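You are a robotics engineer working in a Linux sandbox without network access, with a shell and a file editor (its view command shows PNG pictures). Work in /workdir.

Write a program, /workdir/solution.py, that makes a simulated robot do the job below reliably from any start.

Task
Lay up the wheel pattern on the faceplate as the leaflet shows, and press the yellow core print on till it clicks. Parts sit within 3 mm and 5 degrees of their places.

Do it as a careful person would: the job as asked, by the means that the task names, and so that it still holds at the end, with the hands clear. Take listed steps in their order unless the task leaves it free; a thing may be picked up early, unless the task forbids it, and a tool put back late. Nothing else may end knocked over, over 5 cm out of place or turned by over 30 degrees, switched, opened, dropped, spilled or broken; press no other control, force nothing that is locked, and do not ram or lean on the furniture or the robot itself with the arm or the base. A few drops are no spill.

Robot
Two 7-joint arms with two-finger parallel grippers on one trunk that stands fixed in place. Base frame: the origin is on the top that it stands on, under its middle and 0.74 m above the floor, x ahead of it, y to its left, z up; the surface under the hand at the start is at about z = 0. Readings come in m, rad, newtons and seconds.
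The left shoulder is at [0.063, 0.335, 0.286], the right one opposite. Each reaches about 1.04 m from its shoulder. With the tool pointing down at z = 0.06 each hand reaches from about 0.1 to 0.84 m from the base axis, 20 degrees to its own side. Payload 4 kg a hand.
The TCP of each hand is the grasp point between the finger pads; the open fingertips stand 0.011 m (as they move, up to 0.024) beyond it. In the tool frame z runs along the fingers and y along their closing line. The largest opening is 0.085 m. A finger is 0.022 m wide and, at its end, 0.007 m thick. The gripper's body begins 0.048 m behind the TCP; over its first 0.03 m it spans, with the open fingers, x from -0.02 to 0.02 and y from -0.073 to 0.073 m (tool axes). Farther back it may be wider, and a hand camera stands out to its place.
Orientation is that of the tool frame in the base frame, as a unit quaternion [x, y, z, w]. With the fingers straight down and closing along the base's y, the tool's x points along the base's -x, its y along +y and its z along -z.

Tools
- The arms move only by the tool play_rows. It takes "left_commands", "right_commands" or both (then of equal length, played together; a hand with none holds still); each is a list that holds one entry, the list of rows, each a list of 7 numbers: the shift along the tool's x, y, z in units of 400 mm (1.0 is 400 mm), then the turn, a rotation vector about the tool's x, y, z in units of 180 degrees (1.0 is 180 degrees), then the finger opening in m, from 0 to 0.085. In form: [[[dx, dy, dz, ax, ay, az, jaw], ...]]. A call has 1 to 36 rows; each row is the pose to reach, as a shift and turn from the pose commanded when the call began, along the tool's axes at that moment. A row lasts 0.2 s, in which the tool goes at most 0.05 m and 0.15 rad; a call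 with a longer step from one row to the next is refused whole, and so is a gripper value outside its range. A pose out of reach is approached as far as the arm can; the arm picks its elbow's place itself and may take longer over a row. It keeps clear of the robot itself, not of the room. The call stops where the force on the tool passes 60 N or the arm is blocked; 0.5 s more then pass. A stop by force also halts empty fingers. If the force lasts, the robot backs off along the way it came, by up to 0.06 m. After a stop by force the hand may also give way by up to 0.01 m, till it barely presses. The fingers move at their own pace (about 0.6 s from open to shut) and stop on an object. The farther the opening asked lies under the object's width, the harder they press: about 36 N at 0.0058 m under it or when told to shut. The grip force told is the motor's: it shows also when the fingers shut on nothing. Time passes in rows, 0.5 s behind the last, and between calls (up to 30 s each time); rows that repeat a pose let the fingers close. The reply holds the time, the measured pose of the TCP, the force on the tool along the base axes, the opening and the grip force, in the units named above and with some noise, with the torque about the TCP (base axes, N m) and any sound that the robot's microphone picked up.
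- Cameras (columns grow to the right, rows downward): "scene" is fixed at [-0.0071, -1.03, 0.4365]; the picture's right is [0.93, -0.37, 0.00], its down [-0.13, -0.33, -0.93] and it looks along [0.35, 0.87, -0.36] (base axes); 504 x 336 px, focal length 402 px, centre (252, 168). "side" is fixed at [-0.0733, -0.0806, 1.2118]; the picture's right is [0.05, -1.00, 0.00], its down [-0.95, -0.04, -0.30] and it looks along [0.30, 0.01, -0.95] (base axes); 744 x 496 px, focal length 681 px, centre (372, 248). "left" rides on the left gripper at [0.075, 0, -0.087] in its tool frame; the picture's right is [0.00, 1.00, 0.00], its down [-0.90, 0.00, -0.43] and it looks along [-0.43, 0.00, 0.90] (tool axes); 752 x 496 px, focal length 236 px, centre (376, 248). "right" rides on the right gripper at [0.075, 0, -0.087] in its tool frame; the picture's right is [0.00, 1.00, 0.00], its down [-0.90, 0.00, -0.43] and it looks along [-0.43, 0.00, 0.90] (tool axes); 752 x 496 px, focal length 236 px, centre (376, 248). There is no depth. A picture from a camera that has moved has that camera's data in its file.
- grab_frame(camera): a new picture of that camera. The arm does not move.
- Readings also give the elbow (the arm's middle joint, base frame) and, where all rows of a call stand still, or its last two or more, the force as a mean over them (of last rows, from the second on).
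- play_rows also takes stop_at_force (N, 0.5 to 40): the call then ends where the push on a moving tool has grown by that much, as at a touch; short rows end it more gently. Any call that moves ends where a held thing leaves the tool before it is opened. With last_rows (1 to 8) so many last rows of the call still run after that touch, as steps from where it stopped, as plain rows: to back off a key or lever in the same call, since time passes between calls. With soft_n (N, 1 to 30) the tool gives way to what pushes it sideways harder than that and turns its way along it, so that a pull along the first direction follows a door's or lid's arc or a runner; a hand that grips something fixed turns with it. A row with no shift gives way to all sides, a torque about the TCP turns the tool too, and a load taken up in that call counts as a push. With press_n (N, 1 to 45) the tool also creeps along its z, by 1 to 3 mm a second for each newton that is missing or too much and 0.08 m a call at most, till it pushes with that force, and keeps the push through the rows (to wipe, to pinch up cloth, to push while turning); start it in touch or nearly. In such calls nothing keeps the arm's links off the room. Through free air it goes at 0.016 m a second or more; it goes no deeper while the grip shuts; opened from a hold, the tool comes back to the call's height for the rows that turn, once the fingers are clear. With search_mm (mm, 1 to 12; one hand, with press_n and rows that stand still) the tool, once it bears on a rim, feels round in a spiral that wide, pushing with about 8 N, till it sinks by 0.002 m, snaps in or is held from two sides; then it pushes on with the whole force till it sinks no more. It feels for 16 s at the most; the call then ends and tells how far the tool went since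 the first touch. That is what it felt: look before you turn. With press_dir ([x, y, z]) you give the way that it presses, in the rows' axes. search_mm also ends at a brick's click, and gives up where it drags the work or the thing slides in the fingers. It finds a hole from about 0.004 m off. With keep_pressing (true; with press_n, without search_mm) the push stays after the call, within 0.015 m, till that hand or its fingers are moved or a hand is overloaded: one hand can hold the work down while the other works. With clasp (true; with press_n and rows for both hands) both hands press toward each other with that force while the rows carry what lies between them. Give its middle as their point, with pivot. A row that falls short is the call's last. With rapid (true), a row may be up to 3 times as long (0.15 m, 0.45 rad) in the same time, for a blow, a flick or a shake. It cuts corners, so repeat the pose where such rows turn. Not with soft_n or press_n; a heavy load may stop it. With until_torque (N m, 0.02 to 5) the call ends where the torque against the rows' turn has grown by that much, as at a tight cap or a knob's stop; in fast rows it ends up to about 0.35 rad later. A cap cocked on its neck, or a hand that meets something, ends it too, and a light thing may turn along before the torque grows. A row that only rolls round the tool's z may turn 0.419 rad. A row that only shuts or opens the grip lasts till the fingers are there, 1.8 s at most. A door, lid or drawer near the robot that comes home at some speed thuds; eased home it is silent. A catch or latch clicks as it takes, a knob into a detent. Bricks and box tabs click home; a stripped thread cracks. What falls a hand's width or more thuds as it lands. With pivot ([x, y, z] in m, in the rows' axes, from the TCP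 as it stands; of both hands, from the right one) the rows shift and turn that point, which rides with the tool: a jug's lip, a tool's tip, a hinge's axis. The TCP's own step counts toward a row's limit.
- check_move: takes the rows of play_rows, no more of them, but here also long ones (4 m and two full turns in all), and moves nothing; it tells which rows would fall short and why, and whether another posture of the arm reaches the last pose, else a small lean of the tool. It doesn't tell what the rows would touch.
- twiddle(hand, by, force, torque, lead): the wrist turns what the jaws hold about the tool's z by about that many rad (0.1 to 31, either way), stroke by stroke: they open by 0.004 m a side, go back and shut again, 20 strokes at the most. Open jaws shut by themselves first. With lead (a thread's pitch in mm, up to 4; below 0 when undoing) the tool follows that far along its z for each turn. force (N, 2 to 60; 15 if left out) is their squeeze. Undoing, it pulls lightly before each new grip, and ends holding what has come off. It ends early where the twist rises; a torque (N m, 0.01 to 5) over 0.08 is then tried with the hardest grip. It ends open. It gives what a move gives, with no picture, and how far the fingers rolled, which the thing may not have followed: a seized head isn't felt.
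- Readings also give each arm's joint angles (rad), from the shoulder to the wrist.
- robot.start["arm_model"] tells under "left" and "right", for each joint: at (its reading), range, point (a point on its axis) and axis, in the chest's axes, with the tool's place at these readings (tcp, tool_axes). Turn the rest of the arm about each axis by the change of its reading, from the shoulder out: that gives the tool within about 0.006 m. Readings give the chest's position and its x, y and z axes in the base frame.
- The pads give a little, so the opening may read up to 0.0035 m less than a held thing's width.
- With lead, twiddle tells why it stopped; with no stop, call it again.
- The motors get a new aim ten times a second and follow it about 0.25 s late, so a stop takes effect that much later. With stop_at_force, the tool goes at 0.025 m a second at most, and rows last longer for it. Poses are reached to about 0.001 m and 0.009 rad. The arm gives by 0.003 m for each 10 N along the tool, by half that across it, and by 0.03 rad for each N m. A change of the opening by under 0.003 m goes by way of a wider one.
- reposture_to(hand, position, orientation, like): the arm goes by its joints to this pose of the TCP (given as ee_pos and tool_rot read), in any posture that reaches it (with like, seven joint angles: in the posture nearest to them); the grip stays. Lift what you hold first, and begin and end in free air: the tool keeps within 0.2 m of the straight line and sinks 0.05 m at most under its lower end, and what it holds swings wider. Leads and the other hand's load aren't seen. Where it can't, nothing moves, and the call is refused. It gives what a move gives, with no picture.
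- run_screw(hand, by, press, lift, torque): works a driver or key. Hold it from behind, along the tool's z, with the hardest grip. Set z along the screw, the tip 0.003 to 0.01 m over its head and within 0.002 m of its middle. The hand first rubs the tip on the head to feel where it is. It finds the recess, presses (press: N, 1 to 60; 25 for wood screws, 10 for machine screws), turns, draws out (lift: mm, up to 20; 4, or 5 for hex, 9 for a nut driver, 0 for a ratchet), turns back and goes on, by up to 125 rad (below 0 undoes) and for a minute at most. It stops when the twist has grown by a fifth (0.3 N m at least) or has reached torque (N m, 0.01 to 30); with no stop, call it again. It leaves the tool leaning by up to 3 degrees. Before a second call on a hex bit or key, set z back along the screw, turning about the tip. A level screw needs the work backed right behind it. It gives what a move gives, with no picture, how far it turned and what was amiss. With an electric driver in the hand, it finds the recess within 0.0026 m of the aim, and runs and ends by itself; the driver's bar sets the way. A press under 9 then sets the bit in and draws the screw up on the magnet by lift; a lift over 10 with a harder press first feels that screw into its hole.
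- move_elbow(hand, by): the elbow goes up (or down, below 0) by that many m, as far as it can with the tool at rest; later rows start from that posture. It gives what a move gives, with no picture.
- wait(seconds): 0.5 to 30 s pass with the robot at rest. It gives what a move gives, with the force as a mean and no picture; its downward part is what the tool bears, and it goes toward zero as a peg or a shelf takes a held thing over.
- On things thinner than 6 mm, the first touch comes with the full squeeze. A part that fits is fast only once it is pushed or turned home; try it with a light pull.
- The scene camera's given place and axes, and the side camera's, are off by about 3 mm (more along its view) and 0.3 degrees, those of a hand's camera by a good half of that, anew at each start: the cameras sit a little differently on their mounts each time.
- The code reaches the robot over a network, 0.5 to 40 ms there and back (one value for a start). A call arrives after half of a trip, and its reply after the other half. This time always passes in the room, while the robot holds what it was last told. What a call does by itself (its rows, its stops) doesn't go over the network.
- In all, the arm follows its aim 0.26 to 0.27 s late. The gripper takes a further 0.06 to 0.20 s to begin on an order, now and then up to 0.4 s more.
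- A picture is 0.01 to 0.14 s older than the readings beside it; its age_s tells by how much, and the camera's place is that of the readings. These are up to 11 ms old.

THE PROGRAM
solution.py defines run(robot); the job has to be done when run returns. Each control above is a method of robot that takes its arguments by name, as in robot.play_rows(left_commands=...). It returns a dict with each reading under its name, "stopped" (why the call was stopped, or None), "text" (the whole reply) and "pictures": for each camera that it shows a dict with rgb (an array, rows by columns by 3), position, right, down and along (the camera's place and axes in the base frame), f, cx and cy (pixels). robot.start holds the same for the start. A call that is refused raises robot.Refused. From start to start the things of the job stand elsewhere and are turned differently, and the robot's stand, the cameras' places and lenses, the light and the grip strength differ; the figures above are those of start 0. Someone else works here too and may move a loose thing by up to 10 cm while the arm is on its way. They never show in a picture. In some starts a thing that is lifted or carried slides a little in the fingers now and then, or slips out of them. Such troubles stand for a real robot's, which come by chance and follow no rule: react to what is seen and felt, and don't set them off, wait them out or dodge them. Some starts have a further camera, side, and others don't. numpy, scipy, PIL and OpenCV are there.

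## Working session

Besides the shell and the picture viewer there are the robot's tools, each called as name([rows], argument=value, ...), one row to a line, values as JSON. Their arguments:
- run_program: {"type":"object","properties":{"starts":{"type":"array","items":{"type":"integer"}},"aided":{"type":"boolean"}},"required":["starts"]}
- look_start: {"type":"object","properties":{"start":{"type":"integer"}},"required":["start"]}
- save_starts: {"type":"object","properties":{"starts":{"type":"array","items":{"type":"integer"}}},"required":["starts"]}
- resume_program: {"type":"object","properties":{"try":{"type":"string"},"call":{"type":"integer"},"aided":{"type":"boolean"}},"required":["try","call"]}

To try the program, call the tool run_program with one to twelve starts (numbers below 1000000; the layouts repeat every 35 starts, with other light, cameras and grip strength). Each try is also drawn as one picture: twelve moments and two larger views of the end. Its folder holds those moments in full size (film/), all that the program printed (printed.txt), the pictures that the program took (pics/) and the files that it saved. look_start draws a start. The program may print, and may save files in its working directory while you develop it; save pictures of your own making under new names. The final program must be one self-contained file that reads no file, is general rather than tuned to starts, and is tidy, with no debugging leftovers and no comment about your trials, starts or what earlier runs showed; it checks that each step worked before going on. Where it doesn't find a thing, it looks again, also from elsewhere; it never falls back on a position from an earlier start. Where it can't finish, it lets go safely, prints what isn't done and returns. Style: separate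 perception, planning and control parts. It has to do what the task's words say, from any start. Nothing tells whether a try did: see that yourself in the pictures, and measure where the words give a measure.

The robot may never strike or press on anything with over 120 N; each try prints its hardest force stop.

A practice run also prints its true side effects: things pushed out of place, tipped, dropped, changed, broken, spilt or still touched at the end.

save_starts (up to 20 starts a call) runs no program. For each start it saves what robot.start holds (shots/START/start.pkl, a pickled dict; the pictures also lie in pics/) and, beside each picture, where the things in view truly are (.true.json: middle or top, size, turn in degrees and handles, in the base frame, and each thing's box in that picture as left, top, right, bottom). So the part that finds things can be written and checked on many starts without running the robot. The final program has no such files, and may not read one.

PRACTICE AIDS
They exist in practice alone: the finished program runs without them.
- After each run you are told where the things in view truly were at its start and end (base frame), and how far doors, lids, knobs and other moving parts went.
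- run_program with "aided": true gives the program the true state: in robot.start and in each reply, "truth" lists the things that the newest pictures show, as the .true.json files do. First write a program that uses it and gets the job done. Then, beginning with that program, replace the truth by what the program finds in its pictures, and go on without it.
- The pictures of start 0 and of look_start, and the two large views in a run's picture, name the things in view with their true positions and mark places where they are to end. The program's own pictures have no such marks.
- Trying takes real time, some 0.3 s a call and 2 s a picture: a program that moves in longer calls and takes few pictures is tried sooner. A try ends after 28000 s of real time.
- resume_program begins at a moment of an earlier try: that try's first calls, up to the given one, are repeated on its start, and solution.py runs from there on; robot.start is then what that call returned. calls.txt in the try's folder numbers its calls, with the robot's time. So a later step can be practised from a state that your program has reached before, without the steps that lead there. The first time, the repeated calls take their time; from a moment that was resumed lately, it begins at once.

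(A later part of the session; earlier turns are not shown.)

run_program(starts=[7,12,13,14,15,16,17,18,19,20,21,22], aided=true)

```text
start 7: the program ran to its end; ended at 585 s after 303 calls; force stops 0; side effects: none; picture: runs/011_start7/film.png
truly, at the start (base frame, m): notched pine segment middle [0.198, 0.139, 0.012], turned 19.0 degrees; mahogany segment middle [0.15, -0.077, 0.012], turned -69.0 degrees; notched pine segment middle [0.177, 0.309, 0.012], turned -1.0 degrees; mahogany segment middle [0.292, -0.077, 0.012], turned 8.0 degrees; notched pine segment middle [0.332, 0.334, 0.012], turned -172.0 degrees; mahogany segment middle [0.39, -0.119, 0.012], turned 10.0 degrees; notched pine segment middle [0.428, 0.283, 0.012], turned -175.0 degrees; mahogany segment middle [0.484, -0.114, 0.012], turned -2.0 degrees; spoke cross middle [0.312, 0.567, 0.006], turned -84.0 degrees; low hub middle [0.358, -0.305, 0.006], turned 75.0 degrees; tall hub middle [0.143, -0.256, 0.012], turned -60.0 degrees; core print middle [0.507, -0.234, 0.014], turned 73.0 degrees; leaflet middle [0.652, 0.142, 0.133], turned -93.0 degrees
truly, at the end (base frame, m): notched pine segment middle [0.35, 0.023, 0.04], turned -90.0 degrees; mahogany segment middle [0.296, 0.045, 0.064], turned -135.0 degrees; notched pine segment middle [0.427, 0.1, 0.04], turned 0.0 degrees; mahogany segment middle [0.405, 0.154, 0.064], turned 45.0 degrees; notched pine segment middle [0.35, 0.177, 0.04], turned 90.0 degrees; mahogany segment middle [0.295, 0.154, 0.064], turned 135.0 degrees; notched pine segment middle [0.273, 0.1, 0.04], turned 180.0 degrees; mahogany segment middle [0.405, 0.046, 0.064], turned -45.0 degrees; spoke cross middle [0.351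, 0.1, 0.046], turned -90.0 degrees; low hub middle [0.35, 0.1, 0.034], turned 66.0 degrees; tall hub middle [0.351, 0.1, 0.064], turned -29.0 degrees; core print middle [0.35, 0.1, 0.09], turned 66.0 degrees

start 12: the program ran to its end; ended at 613 s after 339 calls; force stops 0; side effects: none; picture: runs/011_start12/film.png
truly, at the start (base frame, m): notched pine segment middle [0.119, 0.18, 0.012], turned 139.0 degrees; mahogany segment middle [0.091, -0.167, 0.012], turned 29.0 degrees; notched pine segment middle [0.255, 0.388, 0.012], turned 1.0 degrees; mahogany segment middle [0.237, -0.041, 0.012], turned -6.0 degrees; notched pine segment middle [0.334, 0.413, 0.012], turned -3.0 degrees; mahogany segment middle [0.419, 0.014, 0.012], turned 15.0 degrees; notched pine segment middle [0.426, 0.361, 0.012], turned -2.0 degrees; mahogany segment middle [0.5, -0.188, 0.012], turned 112.0 degrees; spoke cross middle [0.337, 0.657, 0.006], turned -153.0 degrees; low hub middle [0.32, -0.118, 0.006], turned -172.0 degrees; tall hub middle [0.219, -0.254, 0.012], turned 76.0 degrees; core print middle [0.303, -0.275, 0.014], turned -88.0 degrees; leaflet middle [0.605, 0.135, 0.133], turned -89.0 degrees
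truly, at the end (base frame, m): notched pine segment middle [0.301, 0.226, 0.04], turned 90.0 degrees; mahogany segment middle [0.246, 0.204, 0.064], turned 135.0 degrees; notched pine segment middle [0.224, 0.15, 0.04], turned -180.0 degrees; mahogany segment middle [0.354, 0.203, 0.064], turned 45.0 degrees; notched pine segment middle [0.301, 0.073, 0.04], turned -91.0 degrees; mahogany segment middle [0.354, 0.095, 0.064], turned -45.0 degrees; notched pine segment middle [0.377, 0.149, 0.04], turned 0.0 degrees; mahogany segment middle [0.246, 0.096, 0.064], turned -135.0 degrees; spoke cross middle [0.301, 0.15, 0.046], turned 180.0 degrees; low hub middle [0.301, 0.15, 0.034], turned -171.0 degrees; tall hub middle [0.3, 0.149, 0.064], turned 75.0 degrees; core print middle [0.3, 0.15, 0.09], turned -81.0 degrees

start 13: the program ran to its end; ended at 546 s after 303 calls; force stops 0; side effects: none; picture: runs/011_start13/film.png
truly, at the start (base frame, m): notched pine segment middle [0.151, 0.583, 0.012], turned 20.0 degrees; mahogany segment middle [0.267, -0.069, 0.012], turned 171.0 degrees; notched pine segment middle [0.228, 0.354, 0.012], turned -154.0 degrees; mahogany segment middle [0.253, -0.288, 0.012], turned -88.0 degrees; notched pine segment middle [0.339, 0.472, 0.012], turned 9.0 degrees; mahogany segment middle [0.412, -0.082, 0.012], turned 86.0 degrees; notched pine segment middle [0.472, 0.342, 0.012], turned 11.0 degrees; mahogany segment middle [0.51, 0.059, 0.012], turned 9.0 degrees; spoke cross middle [0.499, 0.573, 0.006], turned 172.0 degrees; low hub middle [0.428, -0.27, 0.006], turned -133.0 degrees; tall hub middle [0.595, -0.103, 0.012], turned 155.0 degrees; core print middle [0.609, -0.215, 0.014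], turned -61.0 degrees; leaflet middle [0.663, 0.195, 0.133], turned -91.0 degrees
truly, at the end (base frame, m): notched pine segment middle [0.35, 0.277, 0.04], turned 90.0 degrees; mahogany segment middle [0.296, 0.145, 0.064], turned -135.0 degrees; notched pine segment middle [0.273, 0.2, 0.04], turned -180.0 degrees; mahogany segment middle [0.296, 0.254, 0.064], turned 135.0 degrees; notched pine segment middle [0.35, 0.123, 0.04], turned -90.0 degrees; mahogany segment middle [0.404, 0.254, 0.064], turned 45.0 degrees; notched pine segment middle [0.427, 0.2, 0.04], turned 0.0 degrees; mahogany segment middle [0.404, 0.145, 0.064], turned -45.0 degrees; spoke cross middle [0.35, 0.2, 0.046], turned -180.0 degrees; low hub middle [0.351, 0.2, 0.034], turned -133.0 degrees; tall hub middle [0.351, 0.2, 0.064], turned 155.0 degrees; core print middle [0.35, 0.2, 0.09], turned -63.0 degrees

start 14: the program ran to its end; ended at 565 s after 292 calls; force stops 0; side effects: none; picture: runs/011_start14/film.png
truly, at the start (base frame, m): notched pine segment middle [0.11, -0.106, 0.012], turned 157.0 degrees; mahogany segment middle [0.208, -0.434, 0.012], turned -82.0 degrees; notched pine segment middle [0.329, -0.059, 0.012], turned 2.0 degrees; mahogany segment middle [0.333, -0.5, 0.012], turned 2.0 degrees; notched pine segment middle [0.407, -0.072, 0.012], turned 1.0 degrees; mahogany segment middle [0.407, -0.528, 0.012], turned 1.0 degrees; notched pine segment middle [0.491, -0.084, 0.012], turned -2.0 degrees; mahogany segment middle [0.505, -0.49, 0.012], turned 20.0 degrees; spoke cross middle [0.208, 0.145, 0.006], turned 136.0 degrees; low hub middle [0.45, -0.784, 0.006], turned -144.0 degrees; tall hub middle [0.585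, -0.761, 0.012], turned -165.0 degrees; core print middle [0.217, -0.665, 0.014], turned 78.0 degrees; leaflet middle [0.638, -0.174, 0.133], turned -88.0 degrees
truly, at the end (base frame, m): notched pine segment middle [0.273, -0.3, 0.04], turned -180.0 degrees; mahogany segment middle [0.296, -0.355, 0.064], turned -135.0 degrees; notched pine segment middle [0.427, -0.3, 0.04], turned 0.0 degrees; mahogany segment middle [0.404, -0.247, 0.064], turned 44.0 degrees; notched pine segment middle [0.35, -0.377, 0.04], turned -90.0 degrees; mahogany segment middle [0.404, -0.354, 0.064], turned -45.0 degrees; notched pine segment middle [0.35, -0.223, 0.04], turned 90.0 degrees; mahogany segment middle [0.296, -0.246, 0.064], turned 135.0 degrees; spoke cross middle [0.35, -0.3, 0.046], turned 90.0 degrees; low hub middle [0.351, -0.3, 0.034], turned -145.0 degrees; tall hub middle [0.351, -0.3, 0.064], turned -160.0 degrees; core print middle [0.35, -0.3, 0.09], turned 77.0 degrees; oval core middle [0.26, 0.95, 0.025], turned -90.0 degrees

start 15: the program ran to its end; ended at 608 s after 339 calls; force stops 0; side effects: none; picture: runs/011_start15/film.png
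truly, at the start (base frame, m): notched pine segment middle [0.121, 0.158, 0.012], turned 40.0 degrees; mahogany segment middle [0.158, -0.032, 0.012], turned 157.0 degrees; notched pine segment middle [0.25, 0.369, 0.012], turned 54.0 degrees; mahogany segment middle [0.206, -0.314, 0.012], turned -154.0 degrees; notched pine segment middle [0.377, 0.344, 0.012], turned 3.0 degrees; mahogany segment middle [0.368, -0.237, 0.012], turned -92.0 degrees; notched pine segment middle [0.477, 0.306, 0.012], turned 0.0 degrees; mahogany segment middle [0.588, -0.189, 0.012], turned -74.0 degrees; spoke cross middle [0.351, 0.623, 0.006], turned -121.0 degrees; low hub middle [0.401, -0.358, 0.006], turned -5.0 degrees; tall hub middle [0.297, -0.05, 0.012], turned -175.0 degrees; core print middle [0.474, 0.04, 0.014], turned -160.0 degrees; leaflet middle [0.639, 0.091, 0.133], turned -91.0 degrees
truly, at the end (base frame, m): notched pine segment middle [0.35, 0.023, 0.04], turned -90.0 degrees; mahogany segment middle [0.405, 0.154, 0.064], turned 45.0 degrees; notched pine segment middle [0.273, 0.1, 0.04], turned 180.0 degrees; mahogany segment middle [0.295, 0.154, 0.064], turned 135.0 degrees; notched pine segment middle [0.426, 0.1, 0.04], turned 0.0 degrees; mahogany segment middle [0.404, 0.046, 0.064], turned -45.0 degrees; notched pine segment middle [0.35, 0.177, 0.04], turned 90.0 degrees; mahogany segment middle [0.295, 0.046, 0.064], turned -135.0 degrees; spoke cross middle [0.35, 0.1, 0.046], turned 180.0 degrees; low hub middle [0.35, 0.1, 0.034], turned -6.0 degrees; tall hub middle [0.35, 0.1, 0.064], turned -175.0 degrees; core print middle [0.35, 0.1, 0.09], turned -161.0 degrees

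start 16: the program ran to its end; ended at 1036 s after 552 calls; force stops 0; side effects: none; picture: runs/011_start16/film.png
truly, at the start (base frame, m): notched pine segment middle [0.183, 0.196, 0.012], turned -23.0 degrees; mahogany segment middle [0.206, -0.158, 0.012], turned -48.0 degrees; notched pine segment middle [0.3, 0.342, 0.012], turned -10.0 degrees; mahogany segment middle [0.331, -0.168, 0.012], turned 2.0 degrees; notched pine segment middle [0.387, 0.356, 0.012], turned -3.0 degrees; mahogany segment middle [0.434, -0.13, 0.012], turned 6.0 degrees; notched pine segment middle [0.474, 0.289, 0.012], turned 6.0 degrees; mahogany segment middle [0.547, -0.292, 0.012], turned 170.0 degrees; spoke cross middle [0.371, 0.578, 0.006], turned -129.0 degrees; low hub middle [0.51, -0.172, 0.006], turned 81.0 degrees; tall hub middle [0.45, -0.275, 0.012], turned 32.0 degrees; core print middle [0.349, -0.4, 0.014], turned -33.0 degrees; leaflet middle [0.662, 0.081, 0.133], turned -90.0 degrees
truly, at the end (base frame, m): notched pine segment middle [0.35, 0.023, 0.04], turned -90.0 degrees; mahogany segment middle [0.404, 0.045, 0.064], turned -45.0 degrees; notched pine segment middle [0.273, 0.1, 0.04], turned -180.0 degrees; mahogany segment middle [0.404, 0.154, 0.064], turned 45.0 degrees; notched pine segment middle [0.427, 0.1, 0.04], turned -1.0 degrees; mahogany segment middle [0.296, 0.154, 0.064], turned 135.0 degrees; notched pine segment middle [0.35, 0.176, 0.04], turned 90.0 degrees; mahogany segment middle [0.296, 0.046, 0.064], turned -135.0 degrees; spoke cross middle [0.35, 0.1, 0.046], turned -180.0 degrees; low hub middle [0.351, 0.1, 0.034], turned 86.0 degrees; tall hub middle [0.35, 0.099, 0.064], turned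 33.0 degrees; core print middle [0.502, -0.127, 0.015], turned 119.0 degrees; leaflet middle [0.662, 0.081, 0.133], turned -90.0 degrees; mahogany plank middle [0.7, -0.412, 0.039], turned -92.0 degrees; mahogany plank middle [0.7, -0.42, 0.013], turned -87.0 degrees
Not done: the core print does not go on

start 17: the program ran to its end; ended at 602 s after 302 calls; force stops 0; side effects: none; picture: runs/011_start17/film.png
truly, at the start (base frame, m): notched pine segment middle [0.154, 0.147, 0.012], turned 2.0 degrees; mahogany segment middle [0.178, -0.295, 0.012], turned 3.0 degrees; notched pine segment middle [0.265, 0.163, 0.012], turned 10.0 degrees; mahogany segment middle [0.294, -0.259, 0.012], turned 0.0 degrees; notched pine segment middle [0.402, 0.218, 0.012], turned 3.0 degrees; mahogany segment middle [0.401, -0.235, 0.012], turned 16.0 degrees; notched pine segment middle [0.483, 0.228, 0.012], turned -1.0 degrees; mahogany segment middle [0.545, -0.299, 0.012], turned -25.0 degrees; spoke cross middle [0.284, 0.417, 0.006], turned -167.0 degrees; low hub middle [0.469, -0.074, 0.006], turned 79.0 degrees; tall hub middle [0.126, -0.14, 0.012], turned -146.0 degrees; core print middle [0.399, -0.372, 0.014], turned 40.0 degrees; leaflet middle [0.645, 0.029, 0.133], turned -85.0 degrees
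truly, at the end (base frame, m): notched pine segment middle [0.35, -0.077, 0.04], turned -90.0 degrees; mahogany segment middle [0.296, -0.054, 0.064], turned -135.0 degrees; notched pine segment middle [0.427, 0.0, 0.04], turned 0.0 degrees; mahogany segment middle [0.405, 0.054, 0.064], turned 45.0 degrees; notched pine segment middle [0.35, 0.077, 0.04], turned 90.0 degrees; mahogany segment middle [0.296, 0.054, 0.064], turned 135.0 degrees; notched pine segment middle [0.273, 0.0, 0.04], turned 180.0 degrees; mahogany segment middle [0.405, -0.054, 0.064], turned -45.0 degrees; spoke cross middle [0.351, 0.0, 0.046], turned 180.0 degrees; low hub middle [0.35, 0.0, 0.034], turned 93.0 degrees; tall hub middle [0.35, 0.0, 0.064], turned -147.0 degrees; core print middle [0.353, -0.008, 0.096], turned 45.0 degrees

start 18: the program ran to its end; ended at 587 s after 303 calls; force stops 0; side effects: none; picture: runs/011_start18/film.png
truly, at the start (base frame, m): notched pine segment middle [0.209, 0.544, 0.012], turned 15.0 degrees; mahogany segment middle [0.188, 0.075, 0.012], turned 91.0 degrees; notched pine segment middle [0.183, 0.253, 0.012], turned 178.0 degrees; mahogany segment middle [0.31, -0.065, 0.012], turned -6.0 degrees; notched pine segment middle [0.385, 0.404, 0.012], turned -16.0 degrees; mahogany segment middle [0.391, 0.002, 0.012], turned -1.0 degrees; notched pine segment middle [0.483, 0.428, 0.012], turned -1.0 degrees; mahogany segment middle [0.506, -0.056, 0.012], turned 0.0 degrees; spoke cross middle [0.398, 0.674, 0.006], turned 134.0 degrees; low hub middle [0.097, -0.184, 0.006], turned -56.0 degrees; tall hub middle [0.513, -0.184, 0.012], turned -20.0 degrees; core print middle [0.413, -0.164, 0.014],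 turned -51.0 degrees; leaflet middle [0.629, 0.263, 0.133], turned -89.0 degrees
truly, at the end (base frame, m): notched pine segment middle [0.427, 0.199, 0.04], turned 0.0 degrees; mahogany segment middle [0.296, 0.145, 0.064], turned -135.0 degrees; notched pine segment middle [0.274, 0.2, 0.04], turned 180.0 degrees; mahogany segment middle [0.405, 0.146, 0.064], turned -45.0 degrees; notched pine segment middle [0.349, 0.123, 0.04], turned -90.0 degrees; mahogany segment middle [0.404, 0.254, 0.064], turned 44.0 degrees; notched pine segment middle [0.35, 0.277, 0.04], turned 90.0 degrees; mahogany segment middle [0.296, 0.254, 0.064], turned 135.0 degrees; spoke cross middle [0.35, 0.2, 0.046], turned 90.0 degrees; low hub middle [0.35, 0.2, 0.034], turned -58.0 degrees; tall hub middle [0.35, 0.2, 0.064], turned -23.0 degrees; core print middle [0.35, 0.2, 0.09], turned -54.0 degrees

start 19: the program ran to its end; ended at 603 s after 302 calls; force stops 0; side effects: none; picture: runs/011_start19/film.png
truly, at the start (base frame, m): notched pine segment middle [0.137, 0.097, 0.012], turned -104.0 degrees; mahogany segment middle [0.12, -0.129, 0.012], turned -176.0 degrees; notched pine segment middle [0.26, 0.287, 0.012], turned 105.0 degrees; mahogany segment middle [0.34, -0.252, 0.012], turned 9.0 degrees; notched pine segment middle [0.405, 0.23, 0.012], turned 0.0 degrees; mahogany segment middle [0.338, -0.388, 0.012], turned -98.0 degrees; notched pine segment middle [0.64, 0.293, 0.012], turned -63.0 degrees; mahogany segment middle [0.449, -0.256, 0.012], turned -176.0 degrees; spoke cross middle [0.335, 0.505, 0.006], turned -129.0 degrees; low hub middle [0.222, -0.157, 0.006], turned -88.0 degrees; tall hub middle [0.577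, -0.406, 0.012], turned 53.0 degrees; core print middle [0.581, -0.279, 0.014], turned 141.0 degrees; leaflet middle [0.605, -0.026, 0.133], turned -91.0 degrees
truly, at the end (base frame, m): notched pine segment middle [0.349, -0.077, 0.04], turned -90.0 degrees; mahogany segment middle [0.295, 0.054, 0.064], turned 135.0 degrees; notched pine segment middle [0.35, 0.076, 0.04], turned 90.0 degrees; mahogany segment middle [0.404, 0.054, 0.064], turned 45.0 degrees; notched pine segment middle [0.427, 0.0, 0.04], turned 0.0 degrees; mahogany segment middle [0.405, -0.054, 0.064], turned -45.0 degrees; notched pine segment middle [0.273, 0.0, 0.04], turned -180.0 degrees; mahogany segment middle [0.296, -0.054, 0.064], turned -135.0 degrees; spoke cross middle [0.35, 0.0, 0.046], turned 180.0 degrees; low hub middle [0.351, 0.0, 0.034], turned -97.0 degrees; tall hub middle [0.349, 0.0, 0.064], turned 52.0 degrees; core print middle [0.35, 0.0, 0.09], turned -173.0 degrees

start 20: the program ran to its end; ended at 571 s after 300 calls; force stops 0; side effects: none; picture: runs/011_start20/film.png
truly, at the start (base frame, m): notched pine segment middle [0.188, 0.199, 0.012], turned -100.0 degrees; mahogany segment middle [0.259, -0.168, 0.012], turned 93.0 degrees; notched pine segment middle [0.328, 0.322, 0.012], turned 1.0 degrees; mahogany segment middle [0.209, -0.019, 0.012], turned 20.0 degrees; notched pine segment middle [0.403, 0.336, 0.012], turned 1.0 degrees; mahogany segment middle [0.388, -0.118, 0.012], turned 9.0 degrees; notched pine segment middle [0.495, 0.314, 0.012], turned -5.0 degrees; mahogany segment middle [0.491, -0.104, 0.012], turned 4.0 degrees; spoke cross middle [0.309, 0.592, 0.006], turned 145.0 degrees; low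 hub middle [0.294, -0.244, 0.006], turned -115.0 degrees; tall hub middle [0.425, -0.303, 0.012], turned 101.0 degrees; core print middle [0.704, -0.146, 0.014], turned 151.0 degrees; leaflet middle [0.651, 0.144, 0.133], turned -88.0 degrees
truly, at the end (base frame, m): notched pine segment middle [0.273, 0.1, 0.04], turned 180.0 degrees; mahogany segment middle [0.405, 0.154, 0.064], turned 45.0 degrees; notched pine segment middle [0.35, 0.177, 0.04], turned 90.0 degrees; mahogany segment middle [0.296, 0.155, 0.064], turned 135.0 degrees; notched pine segment middle [0.427, 0.1, 0.04], turned 0.0 degrees; mahogany segment middle [0.405, 0.045, 0.064], turned -45.0 degrees; notched pine segment middle [0.35, 0.023, 0.04], turned -90.0 degrees; mahogany segment middle [0.296, 0.045, 0.064], turned -135.0 degrees; spoke cross middle [0.35, 0.099, 0.046], turned 90.0 degrees; low hub middle [0.349, 0.1, 0.034], turned -115.0 degrees; tall hub middle [0.351, 0.1, 0.064], turned 101.0 degrees; core print middle [0.35, 0.1, 0.09], turned 152.0 degrees

start 21: the program ran to its end; ended at 608 s after 297 calls; force stops 0; side effects: none; picture: runs/011_start21/film.png
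truly, at the start (base frame, m): notched pine segment middle [0.205, 0.364, 0.012], turned -156.0 degrees; mahogany segment middle [0.102, -0.026, 0.012], turned 173.0 degrees; notched pine segment middle [0.159, 0.123, 0.012], turned 70.0 degrees; mahogany segment middle [0.371, -0.121, 0.012], turned -35.0 degrees; notched pine segment middle [0.327, 0.313, 0.012], turned 13.0 degrees; mahogany segment middle [0.378, -0.325, 0.012], turned 100.0 degrees; notched pine segment middle [0.434, 0.305, 0.012], turned 10.0 degrees; mahogany segment middle [0.56, -0.226, 0.012], turned 104.0 degrees; spoke cross middle [0.432, 0.566, 0.006], turned 18.0 degrees; low hub middle [0.479, -0.456, 0.006], turned 7.0 degrees; tall hub middle [0.245, -0.236, 0.012], turned 144.0 degrees; core print middle [0.477, -0.073, 0.014], turned 14.0 degrees; leaflet middle [0.646, 0.069, 0.133], turned -94.0 degrees
truly, at the end (base frame, m): notched pine segment middle [0.273, 0.05, 0.04], turned 180.0 degrees; mahogany segment middle [0.404, 0.105, 0.064], turned 45.0 degrees; notched pine segment middle [0.35, -0.027, 0.04], turned -90.0 degrees; mahogany segment middle [0.404, -0.004, 0.064], turned -45.0 degrees; notched pine segment middle [0.427, 0.05, 0.04], turned 0.0 degrees; mahogany segment middle [0.296, 0.104, 0.064], turned 135.0 degrees; notched pine segment middle [0.35, 0.127, 0.04], turned 89.0 degrees; mahogany segment middle [0.295, -0.004, 0.064], turned -135.0 degrees; spoke cross middle [0.35, 0.05, 0.046], turned 0.0 degrees; low hub middle [0.35, 0.05, 0.034], turned 15.0 degrees; tall hub middle [0.351, 0.05, 0.064], turned 143.0 degrees; core print middle [0.35, 0.05, 0.09], turned 16.0 degrees

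start 22: the program ran to its end; ended at 621 s after 302 calls; force stops 0; side effects: none; picture: runs/011_start22/film.png
truly, at the start (base frame, m): notched pine segment middle [0.172, 0.111, 0.012], turned -60.0 degrees; mahogany segment middle [0.151, -0.034, 0.012], turned 110.0 degrees; notched pine segment middle [0.256, 0.274, 0.012], turned -23.0 degrees; mahogany segment middle [0.179, -0.184, 0.012], turned -168.0 degrees; notched pine segment middle [0.379, 0.245, 0.012], turned -3.0 degrees; mahogany segment middle [0.317, -0.142, 0.012], turned 137.0 degrees; notched pine segment middle [0.462, 0.229, 0.012], turned -179.0 degrees; mahogany segment middle [0.542, -0.325, 0.012], turned -166.0 degrees; spoke cross middle [0.506, 0.474, 0.006], turned 45.0 degrees; low hub middle [0.402, -0.299, 0.006], turned -159.0 degrees; tall hub middle [0.372, -0.39, 0.012], turned -36.0 degrees; core print middle [0.489, -0.074, 0.014], turned -141.0 degrees; leaflet middle [0.663, 0.009, 0.133], turned -90.0 degrees; mahogany plank middle [0.7, -0.462, 0.039], turned -92.0 degrees; mahogany plank middle [0.7, -0.47, 0.013], turned -87.0 degrees
truly, at the end (base frame, m): notched pine segment middle [0.35, 0.126, 0.04], turned 90.0 degrees; mahogany segment middle [0.404, 0.104, 0.064], turned 45.0 degrees; notched pine segment middle [0.35, -0.027, 0.04], turned -90.0 degrees; mahogany segment middle [0.404, -0.005, 0.064], turned -45.0 degrees; notched pine segment middle [0.427, 0.05, 0.04], turned 0.0 degrees; mahogany segment middle [0.296, 0.103, 0.064], turned 135.0 degrees; notched pine segment middle [0.274, 0.05, 0.04], turned -180.0 degrees; mahogany segment middle [0.295, -0.004, 0.064], turned -135.0 degrees; spoke cross middle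 [0.35, 0.05, 0.046], turned 0.0 degrees; low hub middle [0.351, 0.05, 0.034], turned -157.0 degrees; tall hub middle [0.35, 0.05, 0.064], turned -35.0 degrees; core print middle [0.35, 0.05, 0.09], turned -143.0 degrees
```

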